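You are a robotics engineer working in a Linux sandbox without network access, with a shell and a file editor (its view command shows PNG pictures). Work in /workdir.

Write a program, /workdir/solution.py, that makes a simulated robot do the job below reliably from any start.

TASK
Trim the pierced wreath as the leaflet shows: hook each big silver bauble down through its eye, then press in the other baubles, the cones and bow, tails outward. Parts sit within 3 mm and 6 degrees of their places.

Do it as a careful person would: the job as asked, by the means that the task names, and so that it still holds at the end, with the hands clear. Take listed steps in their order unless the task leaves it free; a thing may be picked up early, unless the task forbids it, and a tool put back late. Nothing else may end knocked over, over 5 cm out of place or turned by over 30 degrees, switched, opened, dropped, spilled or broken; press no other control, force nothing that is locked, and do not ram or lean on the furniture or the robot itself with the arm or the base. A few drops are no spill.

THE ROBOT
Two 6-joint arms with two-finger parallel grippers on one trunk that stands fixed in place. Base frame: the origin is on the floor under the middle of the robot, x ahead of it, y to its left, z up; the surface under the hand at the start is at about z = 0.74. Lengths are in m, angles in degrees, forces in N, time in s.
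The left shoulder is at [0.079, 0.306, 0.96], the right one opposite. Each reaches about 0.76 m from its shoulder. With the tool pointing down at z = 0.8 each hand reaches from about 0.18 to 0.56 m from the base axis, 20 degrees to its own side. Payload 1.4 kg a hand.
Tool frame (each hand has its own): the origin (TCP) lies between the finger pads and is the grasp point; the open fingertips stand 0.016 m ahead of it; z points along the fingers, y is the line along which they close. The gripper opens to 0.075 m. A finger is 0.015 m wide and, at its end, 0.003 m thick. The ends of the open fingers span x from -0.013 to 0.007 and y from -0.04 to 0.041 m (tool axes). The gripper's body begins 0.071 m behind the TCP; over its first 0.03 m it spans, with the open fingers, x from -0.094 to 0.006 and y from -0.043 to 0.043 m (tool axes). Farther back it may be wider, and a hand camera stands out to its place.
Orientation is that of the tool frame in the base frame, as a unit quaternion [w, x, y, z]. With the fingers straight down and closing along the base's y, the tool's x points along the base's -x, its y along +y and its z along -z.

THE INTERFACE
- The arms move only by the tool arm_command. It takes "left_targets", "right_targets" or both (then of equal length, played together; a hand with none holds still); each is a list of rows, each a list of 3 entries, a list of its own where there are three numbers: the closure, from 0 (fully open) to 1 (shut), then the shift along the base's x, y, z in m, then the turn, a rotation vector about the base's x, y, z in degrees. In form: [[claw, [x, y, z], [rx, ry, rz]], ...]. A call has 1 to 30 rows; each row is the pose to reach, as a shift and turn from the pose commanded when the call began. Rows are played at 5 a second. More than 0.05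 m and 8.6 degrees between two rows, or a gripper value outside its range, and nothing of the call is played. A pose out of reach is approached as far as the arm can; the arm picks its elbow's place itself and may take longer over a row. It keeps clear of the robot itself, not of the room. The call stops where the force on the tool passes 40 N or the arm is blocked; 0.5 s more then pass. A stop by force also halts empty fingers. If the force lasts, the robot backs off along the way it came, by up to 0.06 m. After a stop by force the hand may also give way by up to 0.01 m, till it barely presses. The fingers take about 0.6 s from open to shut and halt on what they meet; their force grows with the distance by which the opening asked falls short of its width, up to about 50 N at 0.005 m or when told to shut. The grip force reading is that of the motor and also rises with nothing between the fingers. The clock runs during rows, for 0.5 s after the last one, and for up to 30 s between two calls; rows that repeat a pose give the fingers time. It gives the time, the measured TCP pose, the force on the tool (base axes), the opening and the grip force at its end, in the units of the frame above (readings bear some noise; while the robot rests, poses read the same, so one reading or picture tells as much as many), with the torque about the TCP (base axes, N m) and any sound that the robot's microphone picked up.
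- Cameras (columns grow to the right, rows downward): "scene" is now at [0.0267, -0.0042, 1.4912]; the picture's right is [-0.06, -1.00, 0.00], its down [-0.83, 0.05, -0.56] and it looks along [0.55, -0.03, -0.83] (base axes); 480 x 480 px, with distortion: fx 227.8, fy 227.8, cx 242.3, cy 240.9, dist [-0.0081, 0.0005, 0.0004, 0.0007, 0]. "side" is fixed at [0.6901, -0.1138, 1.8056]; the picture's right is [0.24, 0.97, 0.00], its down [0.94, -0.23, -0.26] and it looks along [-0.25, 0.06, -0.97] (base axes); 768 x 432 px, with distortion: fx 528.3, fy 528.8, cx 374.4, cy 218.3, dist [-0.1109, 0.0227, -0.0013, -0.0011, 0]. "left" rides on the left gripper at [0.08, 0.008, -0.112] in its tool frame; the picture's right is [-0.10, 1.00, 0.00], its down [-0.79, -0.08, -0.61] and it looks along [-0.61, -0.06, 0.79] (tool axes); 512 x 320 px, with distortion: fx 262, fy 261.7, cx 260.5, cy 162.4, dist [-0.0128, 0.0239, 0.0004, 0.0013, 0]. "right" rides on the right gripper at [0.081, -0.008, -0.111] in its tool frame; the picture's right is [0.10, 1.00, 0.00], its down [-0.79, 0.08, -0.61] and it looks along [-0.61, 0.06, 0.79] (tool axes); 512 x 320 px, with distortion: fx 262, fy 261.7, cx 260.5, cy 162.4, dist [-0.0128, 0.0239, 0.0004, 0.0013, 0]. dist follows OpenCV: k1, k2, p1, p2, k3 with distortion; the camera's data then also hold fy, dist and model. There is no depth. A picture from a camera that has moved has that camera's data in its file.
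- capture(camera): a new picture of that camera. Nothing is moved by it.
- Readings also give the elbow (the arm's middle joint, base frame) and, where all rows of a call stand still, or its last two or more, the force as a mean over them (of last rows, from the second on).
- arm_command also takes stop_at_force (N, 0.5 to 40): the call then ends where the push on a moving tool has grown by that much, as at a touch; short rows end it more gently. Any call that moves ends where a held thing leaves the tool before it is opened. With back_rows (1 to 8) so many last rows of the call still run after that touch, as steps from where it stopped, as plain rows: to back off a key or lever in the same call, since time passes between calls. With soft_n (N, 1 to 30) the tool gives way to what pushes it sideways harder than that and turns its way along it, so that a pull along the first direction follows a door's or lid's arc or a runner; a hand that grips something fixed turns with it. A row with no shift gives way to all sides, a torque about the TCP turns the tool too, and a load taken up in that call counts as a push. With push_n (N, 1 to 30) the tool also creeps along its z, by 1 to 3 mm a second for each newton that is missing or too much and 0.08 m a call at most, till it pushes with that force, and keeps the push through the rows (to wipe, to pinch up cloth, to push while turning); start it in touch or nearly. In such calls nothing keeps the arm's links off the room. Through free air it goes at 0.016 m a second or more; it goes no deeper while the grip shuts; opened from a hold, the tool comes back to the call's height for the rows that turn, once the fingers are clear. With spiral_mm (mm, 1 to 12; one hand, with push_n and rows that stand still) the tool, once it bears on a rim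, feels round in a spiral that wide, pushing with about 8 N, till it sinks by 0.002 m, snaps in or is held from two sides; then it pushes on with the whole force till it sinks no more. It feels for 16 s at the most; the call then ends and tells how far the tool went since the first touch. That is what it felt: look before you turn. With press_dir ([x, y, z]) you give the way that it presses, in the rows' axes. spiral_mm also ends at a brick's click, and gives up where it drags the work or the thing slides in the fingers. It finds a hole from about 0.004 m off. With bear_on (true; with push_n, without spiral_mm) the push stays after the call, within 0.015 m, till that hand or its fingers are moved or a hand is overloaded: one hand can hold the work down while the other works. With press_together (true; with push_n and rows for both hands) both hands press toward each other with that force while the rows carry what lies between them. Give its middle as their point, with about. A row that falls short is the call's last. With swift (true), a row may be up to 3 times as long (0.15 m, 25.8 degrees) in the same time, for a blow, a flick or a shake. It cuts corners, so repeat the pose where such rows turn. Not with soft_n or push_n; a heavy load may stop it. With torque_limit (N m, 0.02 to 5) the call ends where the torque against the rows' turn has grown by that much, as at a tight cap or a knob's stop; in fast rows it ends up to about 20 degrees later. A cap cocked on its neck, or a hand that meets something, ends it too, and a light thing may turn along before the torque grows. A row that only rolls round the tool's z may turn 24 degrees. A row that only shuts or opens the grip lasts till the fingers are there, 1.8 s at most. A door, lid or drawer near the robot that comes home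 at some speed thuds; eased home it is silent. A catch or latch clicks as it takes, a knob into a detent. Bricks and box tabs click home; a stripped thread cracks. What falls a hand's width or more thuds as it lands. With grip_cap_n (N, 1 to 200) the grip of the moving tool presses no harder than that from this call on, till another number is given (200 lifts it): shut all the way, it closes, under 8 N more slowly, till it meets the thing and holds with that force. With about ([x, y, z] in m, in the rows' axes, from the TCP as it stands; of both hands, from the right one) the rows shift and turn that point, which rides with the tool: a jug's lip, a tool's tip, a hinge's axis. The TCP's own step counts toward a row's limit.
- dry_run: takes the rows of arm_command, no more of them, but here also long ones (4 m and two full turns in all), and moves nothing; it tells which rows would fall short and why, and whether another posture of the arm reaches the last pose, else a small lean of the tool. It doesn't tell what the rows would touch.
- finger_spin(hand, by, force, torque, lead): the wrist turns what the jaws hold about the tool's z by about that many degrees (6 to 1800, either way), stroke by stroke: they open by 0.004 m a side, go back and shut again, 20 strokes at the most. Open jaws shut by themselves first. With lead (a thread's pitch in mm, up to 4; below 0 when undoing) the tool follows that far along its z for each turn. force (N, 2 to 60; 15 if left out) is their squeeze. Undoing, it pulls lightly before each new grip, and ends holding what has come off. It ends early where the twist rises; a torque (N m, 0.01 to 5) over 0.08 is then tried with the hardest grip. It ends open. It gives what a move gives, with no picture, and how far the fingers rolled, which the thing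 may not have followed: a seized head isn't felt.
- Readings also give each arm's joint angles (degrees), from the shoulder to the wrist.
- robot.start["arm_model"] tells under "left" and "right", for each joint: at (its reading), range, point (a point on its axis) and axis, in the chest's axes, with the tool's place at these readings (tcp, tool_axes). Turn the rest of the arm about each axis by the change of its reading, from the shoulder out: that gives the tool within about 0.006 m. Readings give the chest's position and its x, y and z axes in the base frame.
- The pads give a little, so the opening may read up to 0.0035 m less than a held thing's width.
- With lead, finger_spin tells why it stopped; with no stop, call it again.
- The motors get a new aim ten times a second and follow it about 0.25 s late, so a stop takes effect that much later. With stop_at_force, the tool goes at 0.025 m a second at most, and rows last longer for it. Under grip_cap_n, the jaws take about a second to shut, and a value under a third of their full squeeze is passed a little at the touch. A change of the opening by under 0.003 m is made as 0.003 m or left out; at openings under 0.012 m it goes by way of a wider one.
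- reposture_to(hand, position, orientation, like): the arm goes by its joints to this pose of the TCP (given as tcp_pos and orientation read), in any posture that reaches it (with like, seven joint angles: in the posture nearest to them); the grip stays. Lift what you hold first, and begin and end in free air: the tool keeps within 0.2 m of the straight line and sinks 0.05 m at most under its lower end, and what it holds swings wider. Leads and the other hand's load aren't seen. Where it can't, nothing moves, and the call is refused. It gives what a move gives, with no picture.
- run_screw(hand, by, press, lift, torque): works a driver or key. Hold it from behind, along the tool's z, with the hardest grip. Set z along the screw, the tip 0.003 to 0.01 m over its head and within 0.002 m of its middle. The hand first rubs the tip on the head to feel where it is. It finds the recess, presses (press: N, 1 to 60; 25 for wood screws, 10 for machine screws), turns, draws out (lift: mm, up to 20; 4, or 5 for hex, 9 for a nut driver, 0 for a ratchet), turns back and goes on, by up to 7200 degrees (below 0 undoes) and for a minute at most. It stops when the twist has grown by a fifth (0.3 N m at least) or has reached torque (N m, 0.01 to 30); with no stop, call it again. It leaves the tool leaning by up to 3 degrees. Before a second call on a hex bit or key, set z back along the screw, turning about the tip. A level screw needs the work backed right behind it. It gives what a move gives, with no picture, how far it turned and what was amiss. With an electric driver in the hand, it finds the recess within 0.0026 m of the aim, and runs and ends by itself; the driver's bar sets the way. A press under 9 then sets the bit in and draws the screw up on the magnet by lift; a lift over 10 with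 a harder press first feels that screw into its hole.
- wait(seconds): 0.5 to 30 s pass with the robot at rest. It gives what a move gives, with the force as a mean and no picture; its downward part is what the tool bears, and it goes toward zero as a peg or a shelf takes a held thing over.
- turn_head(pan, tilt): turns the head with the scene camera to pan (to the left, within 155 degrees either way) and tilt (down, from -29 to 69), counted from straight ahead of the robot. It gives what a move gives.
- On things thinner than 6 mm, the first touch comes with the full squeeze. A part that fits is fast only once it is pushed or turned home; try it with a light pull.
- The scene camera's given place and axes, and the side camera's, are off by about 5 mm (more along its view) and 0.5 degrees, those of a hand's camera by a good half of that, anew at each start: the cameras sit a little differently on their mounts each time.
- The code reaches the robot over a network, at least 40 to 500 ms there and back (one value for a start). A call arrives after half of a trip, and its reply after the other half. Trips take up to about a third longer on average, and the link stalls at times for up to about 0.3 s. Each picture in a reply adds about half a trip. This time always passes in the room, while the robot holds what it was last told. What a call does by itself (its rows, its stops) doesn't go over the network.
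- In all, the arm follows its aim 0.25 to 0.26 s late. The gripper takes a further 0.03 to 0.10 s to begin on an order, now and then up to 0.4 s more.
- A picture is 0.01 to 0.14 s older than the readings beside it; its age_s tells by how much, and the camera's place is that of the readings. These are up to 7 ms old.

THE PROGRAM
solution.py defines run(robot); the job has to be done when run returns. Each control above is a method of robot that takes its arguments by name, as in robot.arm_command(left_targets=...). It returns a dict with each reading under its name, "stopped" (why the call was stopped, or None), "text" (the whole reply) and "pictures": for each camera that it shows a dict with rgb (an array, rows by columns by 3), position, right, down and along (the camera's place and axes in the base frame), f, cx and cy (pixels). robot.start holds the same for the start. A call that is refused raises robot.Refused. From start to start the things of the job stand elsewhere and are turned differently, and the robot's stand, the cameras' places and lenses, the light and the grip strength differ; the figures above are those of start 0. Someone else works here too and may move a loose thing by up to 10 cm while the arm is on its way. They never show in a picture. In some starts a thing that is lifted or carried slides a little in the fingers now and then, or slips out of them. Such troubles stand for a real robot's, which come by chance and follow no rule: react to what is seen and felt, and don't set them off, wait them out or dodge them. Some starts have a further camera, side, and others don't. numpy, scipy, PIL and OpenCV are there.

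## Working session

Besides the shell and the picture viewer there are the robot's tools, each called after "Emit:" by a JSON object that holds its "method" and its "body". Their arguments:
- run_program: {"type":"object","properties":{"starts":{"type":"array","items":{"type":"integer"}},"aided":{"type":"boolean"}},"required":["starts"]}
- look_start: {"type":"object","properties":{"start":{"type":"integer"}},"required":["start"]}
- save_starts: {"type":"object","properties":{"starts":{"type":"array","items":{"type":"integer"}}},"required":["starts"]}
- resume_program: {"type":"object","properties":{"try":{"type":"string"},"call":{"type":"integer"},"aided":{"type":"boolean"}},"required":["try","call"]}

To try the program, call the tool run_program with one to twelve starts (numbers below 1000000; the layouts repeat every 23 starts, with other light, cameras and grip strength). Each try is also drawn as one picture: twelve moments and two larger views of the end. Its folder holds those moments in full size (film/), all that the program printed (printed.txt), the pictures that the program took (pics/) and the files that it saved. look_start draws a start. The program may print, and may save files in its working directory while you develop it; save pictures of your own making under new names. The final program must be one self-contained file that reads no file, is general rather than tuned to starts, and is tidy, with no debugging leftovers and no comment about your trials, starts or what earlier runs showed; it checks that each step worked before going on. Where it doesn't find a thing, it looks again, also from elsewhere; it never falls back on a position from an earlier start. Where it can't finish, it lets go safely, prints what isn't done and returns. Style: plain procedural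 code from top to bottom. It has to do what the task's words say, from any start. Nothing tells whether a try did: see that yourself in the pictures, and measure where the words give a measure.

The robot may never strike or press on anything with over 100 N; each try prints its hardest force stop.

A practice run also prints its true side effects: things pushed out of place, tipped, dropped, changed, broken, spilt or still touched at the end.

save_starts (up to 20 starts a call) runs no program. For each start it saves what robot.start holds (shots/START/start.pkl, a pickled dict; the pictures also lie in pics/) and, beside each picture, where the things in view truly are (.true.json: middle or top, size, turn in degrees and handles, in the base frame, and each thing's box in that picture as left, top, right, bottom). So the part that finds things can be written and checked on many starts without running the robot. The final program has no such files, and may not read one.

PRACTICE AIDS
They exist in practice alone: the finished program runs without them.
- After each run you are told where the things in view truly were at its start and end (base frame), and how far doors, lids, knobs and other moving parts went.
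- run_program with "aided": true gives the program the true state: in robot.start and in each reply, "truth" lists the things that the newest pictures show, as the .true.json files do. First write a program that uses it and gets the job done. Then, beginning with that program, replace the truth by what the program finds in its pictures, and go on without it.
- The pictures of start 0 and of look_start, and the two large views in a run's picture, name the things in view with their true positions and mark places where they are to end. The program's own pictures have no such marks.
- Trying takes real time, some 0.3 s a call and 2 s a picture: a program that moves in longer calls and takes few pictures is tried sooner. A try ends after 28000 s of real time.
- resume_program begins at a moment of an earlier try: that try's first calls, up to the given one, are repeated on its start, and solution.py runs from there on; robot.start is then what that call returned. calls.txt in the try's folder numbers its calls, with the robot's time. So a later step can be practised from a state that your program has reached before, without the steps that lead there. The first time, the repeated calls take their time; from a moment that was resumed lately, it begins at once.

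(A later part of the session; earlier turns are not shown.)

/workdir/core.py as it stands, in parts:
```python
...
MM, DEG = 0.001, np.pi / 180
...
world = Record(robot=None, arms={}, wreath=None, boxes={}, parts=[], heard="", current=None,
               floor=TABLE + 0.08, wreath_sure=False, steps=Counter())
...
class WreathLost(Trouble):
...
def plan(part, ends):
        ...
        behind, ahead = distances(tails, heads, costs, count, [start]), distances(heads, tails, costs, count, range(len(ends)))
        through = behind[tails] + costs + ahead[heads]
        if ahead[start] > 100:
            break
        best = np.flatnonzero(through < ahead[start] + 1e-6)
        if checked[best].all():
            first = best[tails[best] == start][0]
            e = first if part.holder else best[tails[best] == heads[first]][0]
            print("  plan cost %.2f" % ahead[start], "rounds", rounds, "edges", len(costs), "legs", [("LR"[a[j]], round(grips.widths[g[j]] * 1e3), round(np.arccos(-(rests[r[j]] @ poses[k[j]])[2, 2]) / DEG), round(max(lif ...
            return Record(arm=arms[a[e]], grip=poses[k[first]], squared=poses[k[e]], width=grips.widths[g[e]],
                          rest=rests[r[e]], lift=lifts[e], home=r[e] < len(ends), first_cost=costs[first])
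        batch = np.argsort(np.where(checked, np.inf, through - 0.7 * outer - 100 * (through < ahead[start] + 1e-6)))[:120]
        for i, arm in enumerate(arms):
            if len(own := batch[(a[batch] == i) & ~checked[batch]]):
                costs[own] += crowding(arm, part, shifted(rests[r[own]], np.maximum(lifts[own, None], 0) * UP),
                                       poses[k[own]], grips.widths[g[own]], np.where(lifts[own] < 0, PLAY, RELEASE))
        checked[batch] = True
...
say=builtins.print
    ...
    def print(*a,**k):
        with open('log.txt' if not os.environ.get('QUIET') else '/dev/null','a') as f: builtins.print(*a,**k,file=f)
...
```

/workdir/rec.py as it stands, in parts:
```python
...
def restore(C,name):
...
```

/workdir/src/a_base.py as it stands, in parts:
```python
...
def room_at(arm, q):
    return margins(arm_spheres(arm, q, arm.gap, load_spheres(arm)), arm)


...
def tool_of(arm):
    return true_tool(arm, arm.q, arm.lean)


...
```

```bash
cd /workdir && for s in 3 21 22; do echo "== $s"; python3 lg.py 037_start$s 0 800 s | uniq | head -48 | cut -c1-120 | tr '\n' '|' | sed 's/ t [0-9]*//g; s/plan cost//g'; echo; done
```

```text
== 3
S 0 n 208| no plan 0 at start 110 110 at goal 638 638 grips 2335 edges 62690| no plan 0 at start 94 94 at goal 684 684 grips 2302 edges 64758|there is no way to move the silver part|S 0 n 223| no plan 0 at start 115 115 at goal 658 658 grips 2319 edges 61957| no plan 0 at start 158 158 at goal 670 670 grips 2370 edges 62588|there is no way to move the silver part|S 0 n 231|  6.5 [(L,57,62,-1),(L,57,29,0),(R,57,40,-1),(R,57,40,0)]|the silver part was not gripped as planned|S 0 n 266|the silver part is not where it was|S 0 n 274|  4.3 [(L,57,10,-1),(L,57,10,0),(R,57,36,-1),(R,57,36,0)]|S 0 n 309|  2.3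 [(R,57,39,-1),(R,57,38,0)]|the wreath is not where it was| wreath again [0.9 0.9] [536.7 3.3] [530.4 3.3]| wreath again [0.9 0.9] [533.1 0.6] [536.7 3.3]| wreath again [0.9 0.9] [531.9 3.8] [533.1 0.6]| wreath again [0.9 0.9] [531.7 3.3] [531.9 3.8]|S 0 n 350|  1.1 [(R,57,38,0)]|S 0 n 376|the wreath is not where it was| wreath again [0.9 0.9] [529 3.5] [531.7 3.3]| wreath again [0.9 0.9] [533.1 2.6] [529 3.5]| wreath again [0.9 0.9] [533.6 3.9] [533.1 2.6]|S 0 n 398| no plan 21 at start 571 674 at goal 82 682 grips 2613 edges 80992| no plan 20 at start 566 688 at goal 74 705 grips 2647 edges 80589|there is no way to bring the silver part to its place|S 0 n 417|  2.3 [(R,57,40,-1),(R,57,41,0)]|S 0 n 446|S 1 n 451|  2.1 [(L,57,10,-1),(L,57,11,0)]|no free way for the right arm*|S 1 n 489|S 2 n 499|  2.1 [(L,57,24,-1),(L,57,22,0)]|S 2 n 538|S 3 n 547| no plan 8 at start 261 384 at goal 0 598 grips 2450 edges 246694| no plan 7 at start 225 335 at goal 0 509 grips 2367 edges 245407|  8.9 [(L,19,39,-1),(L,19,39,0),(L,19,27,-1),(L,19,63,13),(L,8,50,-1),(L,8,50,0)]|the left arm stopped: stopped in row 1 (left hand): the held thing left the tool; the commanded pose is now the measured|
== 21
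S 0 n 151|  2.5 [(L,57,46,-1),(L,57,45,0)]|S 0 n 182|S 1 n 189|  2 [(L,57,3,-1),(L,57,2,0)]|S 1 n 220|S 2 n 227|  3.5 [(L,57,47,-1),(L,57,49,0)]|the left arm cannot go straight on|S 2 n 250| no plan 1 at start 0 2 at goal 609 692 grips 2569 edges 15049| no plan 1 at start 0 2 at goal 635 726 grips 2611 edges 15586|S 2 n 260|  2.2 [(R,57,18,-1),(R,57,32,0)]| no plan 0 at start 0 0 at goal 699 699 grips 2546 edges 15019|the right arm does not reach|S 2 n 288| no plan 0 at start 0 0 at goal 744 744 grips 2571 edges 14647| no plan 0 at start 0 0 at goal 715 715 grips 2555 edges 14540|S 2 n 295|  2.3 [(R,57,39,-1),(R,57,34,0)]|S 2 n 343|S 3 n 349|  8.1 [(L,12,13,-1),(L,12,13,0),(L,19,56,-1),(L,19,34,7),(R,8,0,-1),(R,8,0,0)]|  6 [(L,12,51,0),(L,19,47,-1),(L,19,43,7),(R,8,0,-1),(R,8,0,0)]|  5.7 [(L,12,20,0),(L,19,45,-1),(L,19,45,7),(R,8,1,-1),(R,8,1,0)]|  6.4 [(L,12,36,0),(L,19,56,-1),(L,19,34,7),(R,8,1,-1),(R,8,1,0)]|S 3 n 399|  4.7 [(L,19,49,-1),(L,19,41,7),(R,8,1,-1),(R,8,1,0)]|S 3 n 436|  2 [(R,8,9,-1),(R,8,0,0)]|   ~wreath 517,-63,756/-90/0>508,-68,756/-90/0 n455|the wreath is not where it was| wreath again [0.9 0.9] [508.6 -67.2] [516 -62.5]| wreath again [0.9 0.8] [508.1 -67.8] [508.6 -67.2]|S 3 n 468|  2 [(R,8,6,-1),(R,8,4,0)]|   ~wreath 508,-68,756/-90/0>579,-116,768/-54/5 n498|no free way for the left arm| eye [-0.2 -1.4 -0.1] [91 16 26] [260 24 51]|   ~wreath 579,-116,768/-54/5>577,-116,770/-55/6 n520|the right arm stopped: stopped in row 5 (right hand): the arm was blocked; the commanded pose is now the measured one|S 3 n 521|  1.1 [(R,8,3,0)]|   ~wreath 577,-116,770/-55/6>571,-120,769/-56/5 n522|no free way for the left arm**|   ~wreath 571,-120,769/-56/5>572,-120,771/-55/6 n534|  3.1 [(R,8,17,0),(R,8,3,-1),(R,8,3,0)]|
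== 22
S 0 n 144|  2 [(L,57,3,-1),(L,57,3,0)]|no free way for the right arm|S 0 n 179|S 1 n 185|  2.1 [(L,57,17,-1),(L,57,17,0)]|no free way for the right arm|S 1 n 226|  2.1 [(R,57,6,-1),(R,57,2,0)]|S 1 n 252|S 2 n 259|  2 [(L,57,6,-1),(L,57,5,0)]|no free way for the right arm*|S 2 n 295|  2 [(R,57,3,-1),(R,57,3,0)]|S 2 n 318|S 3 n 323|  8.5 [(L,12,12,-1),(L,12,12,0),(L,19,46,-1),(L,19,44,7),(L,8,33,-1),(L,8,33,0)]|S 3 n 361|  5 [(L,19,53,-1),(L,19,37,7),(L,8,31,-1),(L,8,31,0)]|the hook part was not gripped as planned|S 3 n 384|  5.6 [(L,8,61,-1),(L,8,55,13),(L,8,33,-1),(L,8,33,0)]|   ~wreath 456,50,756/96/0>456,52,756/96/0 n417|S 3 n 422|  2.3 [(L,8,38,-1),(L,8,30,0)]|no free way for the right arm|S 3 n 441|  1.3 [(L,8,30,0)]|no free way for the right arm|S 3 n 442|  1.3 [(L,8,30,0)]|no free way for the right arm|S 3 n 443|  1.3 [(L,8,30,0)]|no free way for the right arm|S 3 n 444|  1.3 [(L,8,30,0)]|no free way for the right arm|S 3 n 445|  1.3 [(L,8,30,0)]|no free way for the right arm|S 3 n 446|  1.3 [(L,8,30,0)]|no free way for the right arm|S 3 n 447|  1.3 [(L,8,30,0)]|no free way for the right arm|
```

```bash
cd /workdir && python3 lg.py 037_start21 399 470 m | grep -v eyed | cut -c1-150 | head -75; ls runs/037_start21/m_04* | tr '\n' ' '
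```

```text
S 3 n 399 t 860
 examine hook [572.5 214.8 772] z [-0.38 0.93 0] [52 33 14] [93 34 15] T580,200,772/-158/90
 off [66.8 383.4 -13 -80.9 -39.6 -6.1] False False
 plan cost 4.7 [(L,19,49,-1,1.2),(L,19,41,7,1.5),(R,8,1,-1,1.0),(R,8,1,0,1.0)]
 before the grip [1.1 0.1 0.1 0.1 -0 -0.1] [44 18 9] [44 18 9]
 at grip [-0.4 0.7 0.6 -0.3 -0.5 0.7] n=412 gap 29
 closed on 19.4 n=413 gap 17.7
   ~hook 580,200,772/-158/90>578,200,808/-156/90 n414
   ~hook 578,200,808/-156/90>406,-72,804/166/2 n416
 in hand [-0.5 -0.1 -0.7 -1.3 0.9 0.9] [25 5 0] [28 5 0] [0 5] doubt [0.8 1.3] T634,230,744/136/90
 in hand [-0.6 -0.1 -0.3 -1.7 1.8 0.8] [24 15 0] [33 15 0] [0 6 9] doubt [0.5 1.2] T634,230,744/136/90*
   ~hook 406,-72,804/166/2>408,-72,800/166/4 n424
   ~hook 408,-72,800/166/4>409,-72,797/166/4 n426
   ~hook 409,-72,797/166/4>410,-72,795/165/4 n428
 above [-0.2 -0.4 0.2 1 0.3 0.9] n=428 gap 17.7
   ~hook 410,-72,795/165/4>408,-69,787/165/3 n429
 sunk [0.8 -1.6 3.8 0.5 0 1] stays -0.8 n=429 gap 17.7
   ~hook 408,-69,787/165/3>409,-70,779/165/4 n430
   ~hook 409,-70,779/165/4>407,-71,776/165/4 n431
 bears 2 [3 1.3 0.6 1.6 -0.8 0.8] n=431 gap 17.7
 left at [-2.6 -0.3 6.5 -1.6 0.8 -0.8]
   ~hook 407,-71,776/165/4>407,-72,771/159/3 n433
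   ~hook 407,-72,771/159/3>406,-73,771/159/10 n434
S 3 n 436 t 939
 examine hook [403.3 -75 785.1] z [-0.09 -0.13 0.99] [86 14 9] [90 16 9] T406,-73,771/159/10
 off [-102.4 93.5 0.6 9.8 3.4 -104.4] False False
 plan cost 2 [(R,8,9,-1,1.0),(R,8,0,0,1.0)]
 before the grip [0.3 -0.2 0 0.1 -0.1 -0] [29 7 0] [32 8 0]
 at grip [0.3 -0.8 -0.6 0.1 -0.1 -0.2] n=450 gap 16.3
   ~hook 406,-73,771/159/10>403,-73,770/160/5 n451
 closed on 7.9 n=451 gap 6.9
   ~wreath 517,-63,756/-90/0>517,-62,758/-90/0 n452
   ~hook 403,-73,770/160/5>404,-71,772/160/3 n452
   ~wreath 517,-62,758/-90/0>511,-64,768/-91/5 n453
   ~hook 404,-71,772/160/3>398,-71,789/159/3 n453
   ~wreath 511,-64,768/-91/5>508,-68,756/-90/0 n455
   ~hook 398,-71,789/159/3>394,-78,770/160/4 n455
the wreath is not where it was
 wreath again [0.9 0.9] [508.6 -67.2] [516 -62.5]
 wreath again [0.9 0.8] [508.1 -67.8] [508.6 -67.2]
S 3 n 468 t 1012
 examine hook [392.3 -78 785.9] z [0.11 -0.16 0.98] [61 5 9] [89 10 11] T394,-78,770/160/4
 examine hook [392.9 -78.3 785.1] z [-0.03 -0.04 1] [72 9 17] [135 16 18] T394,-78,770/160/4
 examine hook [393 -78.3 785.1] z [-0.07 -0.03 1] [110 13 18] [177 21 18] T394,-78,770/160/4
 examine hook [393 -78 785] z [-0.07 -0.03 1] [135 17 27] [179 21 27] T394,-78,770/160/4
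 off [-104.7 95.8 0.5 4.7 -1.5 -103.8] False False
 plan cost 2 [(R,8,6,-1,1.0),(R,8,4,0,1.0)]
 before the grip [0.1 -0.5 0 -0 0.1 0.2] [30 7 0] [34 7 0]
 at grip [-0.3 0.3 -0.1 0.1 0 -0.5] n=486 gap 16.8
 closed on 7.9 n=487 gap 6.9
   ~wreath 508,-68,756/-90/0>509,-69,757/-90/0 n488
   ~hook 394,-78,770/160/4>396,-79,771/162/0 n488
   ~wreath 509,-69,757/-90/0>505,-70,769/-89/5 n489
   ~hook 396,-79,771/162/0>393,-81,793/161/0 n489
   ~wreath 505,-70,769/-89/5>506,-69,778/-89/8 n491
   ~hook 393,-81,793/161/0>395,-80,808/161/0 n491
   ~wreath 506,-69,778/-89/8>574,-115,777/-56/8 n492
   ~hook 395,-80,808/161/0>488,-173,808/-96/2 n492
 in hand [-0.9 -0.2 1.1 -0.7 -18.6 -0.2] [0 25 2] [1 33 4] [18 9] doubt [1 2.4] T488,-174,807/-96/2
   ~wreath 574,-115,777/-56/8>579,-116,768/-54/5 n498
   ~hook 488,-173,808/-96/2>495,-175,805/-96/1 n498
 in hand [-1.6 -0.2 1.7 -0.6 -1.2 0.4] [8 22 6] [19 27 9] [10 8 10] doubt [1.1 1.3] T495,-175,804/-96/1
no free way for the left arm
 in hand [-1.7 -0.2 1.7 0.3 -1.7 0.5] [12 32 11] [27 45 13] [9 9 12 13] doubt [1 1.2] T495,-175,804/-96/1
 eye [-0.2 -1.4 -0.1] [91 16 26] [260 24 51]
   ~hook 495,-175,805/-96/1>496,-174,804/-95/1 n504
   ~hook 496,-174,804/-95/1>497,-175,797/-96/1 n505
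 above [-0.3 0.2 -0.5 0.1 0.7 0.3] n=507 gap 6.9
   ~hook 497,-175,797/-96/1>495,-175,792/-96/1 n508
   ~hook 495,-175,792/-96/1>493,-176,786/-96/2 n509
   ~cone 534,-257,753/65/90>531,-257,753/64/90 n509
 sunk [2.9 0.8 6.5 0.3 -0.2 0.3] stays -3.5 n=509 gap 6.9
   ~wreath 579,-116,768/-54/5>577,-116,770/-55/6 n510
   ~hook 493,-176,786/-96/2>493,-176,783/-96/2 n510
 bears 2 [3.3 0.9 -11.4 0.4 -0.4 0.3] n=511 gap 6.9
runs/037_start21/m_0403_seen_hook.png runs/037_start21/m_0423_hand_hook.png runs/037_start21/m_0443_seen_hook.png runs/037_start21/m_0479_seen_hook.png 
```

```bash
cd /workdir && cat > t41.py <<'E'
import os,re,glob; os.environ['QUIET']='1'
from dv import *
import pickle
for d in sorted(glob.glob('runs/037_start*')):
    L=open(d+'/log.txt').read().splitlines()
    for i,l in enumerate(L):
        if "body" in l or 'refused' in l or 'itself' in l:
            nx=[re.search(r' n (\d+)',x).group(1) for x in L[i:] if x.startswith('STEP')][:1]
            print(d[-7:],nx,l[:170], '|',L[i+1][:50])
E
python3 t41.py; cat rec.py; cat t40.py; head -c 600 runs/037_start20/calls.txt
```

```text
# development wrapper: records every call and reply
import pickle,time,cv2,copy,numpy as np
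class TimeUp(Exception): pass
class Rec:
    def __init__(s,robot): s.robot=robot; s.start=robot.start; s.Refused=robot.Refused; s.log=[]; s.truth=robot.start.get('truth'); s.n=0; s.last=robot.start; s.clock=0; s.known=[]; s.limit=1e9
    def __getattr__(s,name):
        f=getattr(s.robot,name)
        def g(**kw):
            s.n+=1; r=f(**kw)
            if r.get('truth'): s.truth=r['truth']; s.watch()
            if s.clock>s.limit: s.limit=1e9; raise TimeUp()
            s.last=r; s.clock=r.get('clock',s.clock)
            return r
        return g
    def watch(s):
        T=s.truth; d=lambda a,b:np.linalg.norm(np.subtract(a['centre'],b['centre']))+1e3*(a['name']!=b['name'])
        K=list(s.known); new=[]
        for t in T:
            k=min(K,key=lambda k:d(k,t),default=None)
            if k is not None and d(k,t)<.0016 and abs(k['tilt']-t['tilt'])<3: K.remove(k)
            else: new.append(t)
        for t in new:
            k=min(K,key=lambda k:d(k,t),default=None); total={'pierced wreath':1,'velvet bow':1,'stemmed pine cone':2}.get(t['name'],3)
            if k is not None and d(k,t)<10 and (d(k,t)<.02 or sum(x['name']==t['name'] for x in s.known)>=total):
                K.remove(k); s.known.remove(k)
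                with open('log.txt','a') as f: print('      MOVED',t['name'].split()[-2:],k['centre'],k['yaw'],k['tilt'],'->',t['centre'],t['yaw'],t['tilt'],'n',s.n,file=f)
            s.known.append(t)
def packview(v):
    d={k:x for k,x in vars(v).items() if k not in('rgb','free','arm') and isinstance(x,(np.ndarray,float,int,str))}
    d['gains']=v.arm.gains if v.arm else np.ones(3,np.float32); d['rgb']=cv2.imencode('.png',np.clip(v.rgb/d['gains']-11.5,0,255).astype(np.uint8))[1]; d['free']=cv2.imencode('.png',v.free.astype(np.uint8))[1]; d['arm']=v.arm.name if v.arm else None
    return d
def unpackview(d,C):
    v=C.Record(**d); v.cues={}; v.rgb=(cv2.imdecode(d['rgb'],1).astype(np.float32)+12)*d.get('gains',np.float32(1)); v.free=cv2.imdecode(d['free'],0).astype(np.float32); v.arm=C.world.arms.get(d['arm']); return v
def checkpoint(C,name,extra=None,only=None):
    """pickles the world; views are packed, shapes go by name"""
    class P(pickle.Pickler):
        def persistent_id(s,o):
            if isinstance(o,C.Record) and hasattr(o,'rgb'): return ('view',pickle.dumps(packview(o)))
            if isinstance(o,C.Record) and hasattr(o,'solids'): return ('shape',o.kind)
            if o is C.world.robot: return ('robot',0)
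    keep=[(p,p.views) for p in C.world.parts if p is not only and p is not getattr(C.world,'current',None)]
    for p,v in keep: p.views=[]
    w=dict(vars(C.world))
    if only is not None: w.pop('surveyed',None)
    with open(name,'wb') as f: P(f).dump((w,C.world.robot.n,extra))
    for p,v in keep: p.views=v
def restore(C,name):
    views=[]
    class U(pickle.Unpickler):
        def persistent_load(s,k):
            if k[0]=='shape': return C.SHAPES[k[1]]
            if k[0]=='robot': return C.world.robot
            d=pickle.loads(k[1]); v=unpackview(d,C); views.append((v,d['arm'])); return v
    w,n,extra=U(open(name,'rb')).load()
    vars(C.world).update(w)
    for v,a in views: v.arm=C.world.arms.get(a)
    if C.world.robot is not None: C.world.robot.n=n
    return extra
from dv import *
rec.restore(C,sys.argv[1])
for a in world.arms.values():
    print(a.name,a.q/DEG,'park',a.park/DEG,'room',room_at(a,a.q)*1e3,'park room',room_at(a,a.park)*1e3)
    S=arm_spheres(a,a.q,a.gap)
    for nm,b in [*world.boxes.items(),('trunk',TRUNK),('mast',MAST)]:
        for q,l in ((a.q,'now'),(a.park,'park')):
            S=arm_spheres(a,q,a.gap); d=(distance_to_box(S[:,:3],b)-S[:,3]).min()
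            if d<.03: print('  ',l,nm,d*1e3)
    print('  other',(distance_to_arm(arm_spheres(a,a.q,a.gap)[:,:3],other_arm(a))-S[:,3]).min()*1e3)
a=world.arms['right']; path=np.linspace(a.q,a.park,30); print(room_at(a,path)*1e3)
1 4.0 s arm_command
2 7.4 s arm_command
3 8.8 s turn_head
4 9.2 s capture
5 10.8 s turn_head
6 11.1 s capture
7 15.6 s arm_command
8 15.9 s capture
9 23.1 s arm_command
10 25.5 s arm_command
11 25.9 s capture
12 32.2 s arm_command
13 32.5 s capture
14 39.4 s arm_command
15 39.8 s capture
16 44.1 s arm_command
17 45.3 s arm_command
18 46.6 s arm_command
19 46.9 s capture
20 51.7 s arm_command
21 53.0 s arm_command
22 54.2 s arm_command
23 54.5 s capture
24 60.7 s arm_command
25 61.9 s arm_command
26 62.2 s capture
27 64.8 s arm_command
28 65.1 s capture
29 68.4 s arm_command
30 69.7 s arm_comma
```

```bash
cd /workdir && grep -h -B6 "left the tool" runs/037_start{3,13,20,22,8,6,0}/log.txt | grep -v register | cut -c1-170 | sed 's/  */ /g' | head -60
```

```text
 no plan 8 at start 261 384 at goal 0 598 grips 2450 edges 246694
 no plan 7 at start 225 335 at goal 0 509 grips 2367 edges 245407
 plan cost 8.89 rounds 25 edges 251604 legs [('L', 19, 39, -1, 1.2), ('L', 19, 39, 0, 1.2), ('L', 19, 27, -1, 1.1), ('L', 19, 63, 13, 1.9), ('L', 8, 50, -1, 1.2), ('L', 
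 before the grip [ 1.73 2.74 -0.01 -0.05 -0. 0.48] [10. 11. 3.] [41. 15. 9.]
 at grip [ 1.4 0.26 2.91 0.17 0.42 -0.11] t=1332 n=580 tool [656.65 235.55 754.42] F [-2.3 0.4 0.5] gap 28.6 []
 MOVED ['wreath', 'hook'] [0.652, 0.234, 0.744] 62.0 90 -> [0.661, 0.238, 0.754] 68.0 108 n 581
the left arm stopped: stopped in row 1 (left hand): the held thing left the tool; the commanded pose is now the measured one
--
 MOVED ['wreath', 'hook'] [0.435, -0.145, 0.799] -82.0 11 -> [0.434, -0.147, 0.796] -83.0 11 n 566
 MOVED ['wreath', 'hook'] [0.434, -0.147, 0.796] -83.0 11 -> [0.434, -0.146, 0.798] -82.0 11 n 568
 above [-0.38 -0.53 -0.97 0.19 -0.3 0.33] t=1291 n=569 tool [ 430.11 -139.99 814.75] F [-0.9 -1. -0.7] gap 17.9 []
 MOVED ['wreath', 'hook'] [0.434, -0.146, 0.798] -82.0 11 -> [0.431, -0.148, 0.791] -83.0 12 n 570
 sunk [ 0.95 0.51 1.96 0.52 -0.68 0.33] stays 1.0 t=1296 n=572 tool [ 427.58 -142.15 806.98] F [-1.2 -2.1 2.4] gap 17.9 []
 MOVED ['wreath', 'hook'] [0.431, -0.148, 0.791] -83.0 12 -> [0.433, -0.171, 0.783] -1.0 127 n 573
the right arm stopped: stopped in row 8 (right hand): the held thing left the tool; the commanded pose is now the measured one
--
 at grip [ 3.29 -2.74 1.73 -1.2 -2.21 0.33] t=1399 n=620 tool [565.81 236.6 756.12] F [ 2.9 0.3 -2.7] gap 28.6 []
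 MOVED ['wreath', 'hook'] [0.563, 0.237, 0.744] 61.0 90 -> [0.564, 0.238, 0.745] 59.0 90 n 621
 closed on 19.4 t=1401 n=621 tool [565.22 238.29 757.48] F [ 1.4 -0.5 0.5] gap 17.6 []
 MOVED ['wreath', 'hook'] [0.564, 0.238, 0.745] 59.0 90 -> [0.551, 0.235, 0.744] 92.0 90 n 622
 MOVED ['wreath', 'hook'] [0.551, 0.235, 0.744] 92.0 90 -> [0.552, 0.235, 0.746] 84.0 96 n 623
 MOVED ['wreath', 'hook'] [0.552, 0.235, 0.746] 84.0 96 -> [0.551, 0.235, 0.744] 92.0 90 n 625
the left arm stopped: stopped in row 6 (left hand): the held thing left the tool; the commanded pose is now the measured one
--
 MOVED ['pierced', 'wreath'] [0.421, 0.092, 0.772] -89.0 7 -> [0.401, 0.118, 0.757] -39.0 0 n 757
 MOVED ['eyed', 'bauble'] [0.529, 0.088, 0.817] 179.0 110 -> [0.577, -0.054, 0.763] 150.0 127 n 757
 MOVED ['eyed', 'bauble'] [0.371, 0.191, 0.803] 109.0 107 -> [0.32, 0.146, 0.794] -145.0 117 n 757
 MOVED ['eyed', 'bauble'] [0.375, -0.011, 0.794] 73.0 111 -> [0.417, 0.214, 0.796] -136.0 110 n 757
 MOVED ['wreath', 'hook'] [0.406, 0.202, 0.769] -98.0 0 -> [0.452, 0.232, 0.773] -51.0 23 n 757
 MOVED ['wreath', 'hook'] [0.467, 0.109, 0.744] -47.0 90 -> [0.466, 0.11, 0.743] -44.0 83 n 757
the left arm stopped: stopped in row 15 (left hand): the held thing left the tool; the commanded pose is now the measured one
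--
 examine hook [ 480.11 -232.7 770.86] z [-0.52 -0.85 0.05] [53. 34. 13.] [92. 36. 18.] ('TRUE', [0.484, -0.222, 0.772], -32.0, 90)
 off [ -55.34 -350.71 -13. -0.74 -104.33 89.62] False False
 plan cost 6.19 rounds 18 edges 386581 legs [('R', 19, 58, -1, 1.3), ('R', 19, 32, 7, 1.6), ('L', 8, 16, -1, 1.2), ('L', 8, 16, 7, 2.1)]
 before the grip [ 0.45 -0.98 0.01 0.19 0.03 -0.37] [21. 17. 8.] [47. 18. 9.]
 at grip [ 3.37 -0.67 0.88 0.18 -1.97 -1.13] t=2319 n=1008 tool [ 475.62 -236.17 781.86] F [ 3.1 -0.7 -4. ] gap 28.1 []
 MOVED ['wreath', 'hook'] [0.484, -0.222, 0.772] -32.0 90 -> [0.478, -0.225, 0.783] 163.0 108 n 1009
the right arm stopped: stopped in row 4 (right hand): the held thing left the tool; the commanded pose is now the measured one
```

```bash
cd /workdir && grep -h -i "stopped\|refus" runs/037_start*/log.txt | sed 's/row [0-9]*/row/' | cut -c1-200 | sort | uniq -c | sort -rn | head -20; ls -d runs/037*
```

```text
     13 the right arm stopped: stopped in row (right hand): the arm was blocked; the commanded pose is now the measured one
      4 the left arm stopped: stopped in row (left hand): the held thing left the tool; the commanded pose is now the measured one
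      3 the left arm stopped: row (row 1: the arm would meet the robot's body; short by 0.018 m and 5.0 degrees)
      2 the right arm stopped: stopped in row (right hand): the held thing left the tool; the commanded pose is now the measured one
      2 the left arm stopped: row (row 1: the arm would meet the robot's body; short by 0.018 m and 7.0 degrees)
      2 the left arm refused a move: row steps farther than a row can; nothing moved
      1 the right arm stopped: stopped in row (right hand): the arm was blocked (hand on something outside); the commanded pose is now the measured one
      1 the right arm stopped: row (row 18: joint 4 at its end (1 is at the shoulder); short by 0.012 m and 4.0 degrees)
      1 the right arm stopped: row (row 16: joint 4 at its end (1 is at the shoulder); short by 0.018 m and 1.0 degrees)
      1 the left arm stopped: stopped in row (left hand): the force on the tool passed its limit at 73 N (the readings are from after the stop); the commanded pose is now the measured one
      1 the left arm stopped: stopped in row (left hand): the force on the tool passed its limit at 48 N (the readings are from after the stop); the commanded pose is now the measured one
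      1 the left arm stopped: stopped in row (left hand): the arm was blocked (hand on something outside); the commanded pose is now the measured one
      1 the left arm stopped: row (row 8: the arm would meet the robot's body; short by 0.017 m and 4.0 degrees)
      1 the left arm stopped: row (row 4: the arm would meet the robot's body; short by 0.011 m and 2.0 degrees)
      1 the left arm stopped: row (row 3: the arm would meet the robot's body; short by 0.034 m and 2.0 degrees)
      1 the left arm stopped: row (row 2: joint 4 at its end (1 is at the shoulder); short by 0.033 m and 4.0 degrees)
      1 the left arm stopped: row (row 20: the arm would meet the robot's body; short by 0.015 m and 4.0 degrees)
      1 the left arm stopped: row (row 1: the arm would meet the robot's body; short by 0.026 m and 5.0 degrees)
      1 the left arm stopped: row (row 1: the arm would meet the robot's body; short by 0.025 m and 6.0 degrees)
      1 the left arm stopped: row (row 1: the arm would meet the robot's body; short by 0.022 m and 6.0 degrees)
runs/037_start0
runs/037_start1
runs/037_start11
runs/037_start13
runs/037_start16
runs/037_start19
runs/037_start20
runs/037_start21
runs/037_start22
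runs/037_start3
runs/037_start6
runs/037_start8
```

```bash
cd /workdir && cat > t41.py <<'E'
import os,re,glob; os.environ['QUIET']='1'
from dv import *
for d in sorted(glob.glob('runs/037_start*')):
    if not os.path.exists(d+'/log.txt'): continue
    L=open(d+'/log.txt').read().splitlines(); done=set()
    for i,l in enumerate(L):
        if "body" in l or 'refused' in l or 'at its end' in l or 'force on' in l:
            nx=[re.search(r' n (\d+)',x).group(1) for x in L[i:] if x.startswith('STEP')][:1]
            if not nx or nx[0] in done: continue
            done.add(nx[0]); f=f'{d}/ck_{nx[0]}.pkl'
            if os.path.exists(f):
                rec.restore(C,f); a=world.arms[l.split()[1]]
                say(d[-7:],nx,l[4:80],'| last' if L[i+1].startswith('STEP') else '| mid',np.round(a.q/DEG),np.round(tool_of(a)[:3,3],2),room_at(a,a.q)*1e3)
E
python3 t41.py 2>&1 | cut -c1-220; grep -l "robot's body" runs/0*/log.txt runs/0*/printed.txt | tr '\n' ' '
```

```text
start22 ['1117'] left arm stopped: row 3 (row 3: the arm would meet the robot's body; short b | mid [ 30.  37. 116.  77. -54.  93.] [0.35 0.28 0.89] [97.81 44.32]
start22 ['1220'] left arm stopped: row 2 (row 2: joint 4 at its end (1 is at the shoulder); s | last [ -13.   49.   54.   86.  -38. -103.] [0.47 0.14 0.9 ] [141.34  17.4 ]
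start22 ['1262'] left arm stopped: row 16 (row 16: the arm would meet the robot's body; short | mid [ 16.  55.  79.  80. -43. -42.] [0.38 0.29 0.82] [69.99 42.49]
start22 ['1311'] left arm stopped: row 8 (row 8: the arm would meet the robot's body; short b | mid [  3.  43.  69.  82. -38. -92.] [0.45 0.25 0.89] [135.96  34.28]
start22 ['1388'] left arm stopped: row 4 (row 4: the arm would meet the robot's body; short b | mid [ 34.  46. 126.  82. -61.  92.] [0.31 0.26 0.87] [45.51 32.09]
start22 ['1430'] left arm stopped: stopped in row 6 (left hand): the force on the tool passed | mid [-12.  55.  67.  75. -39. -53.] [0.42 0.15 0.82] [66.6  18.13]
start22 ['1543'] left arm refused a move: row 1 steps farther than a row can; nothing moved | last [-53.  79.  16.  45.  -9. -23.] [ 0.45 -0.22  0.83] [66.03 10.33]
start22 ['1597'] left arm refused a move: row 1 steps farther than a row can; nothing moved | mid [-51.  77.  24.  41. -19. -45.] [ 0.45 -0.21  0.8 ] [18.04 -9.46]
runs/037_start20/log.txt runs/037_start22/log.txt 
```

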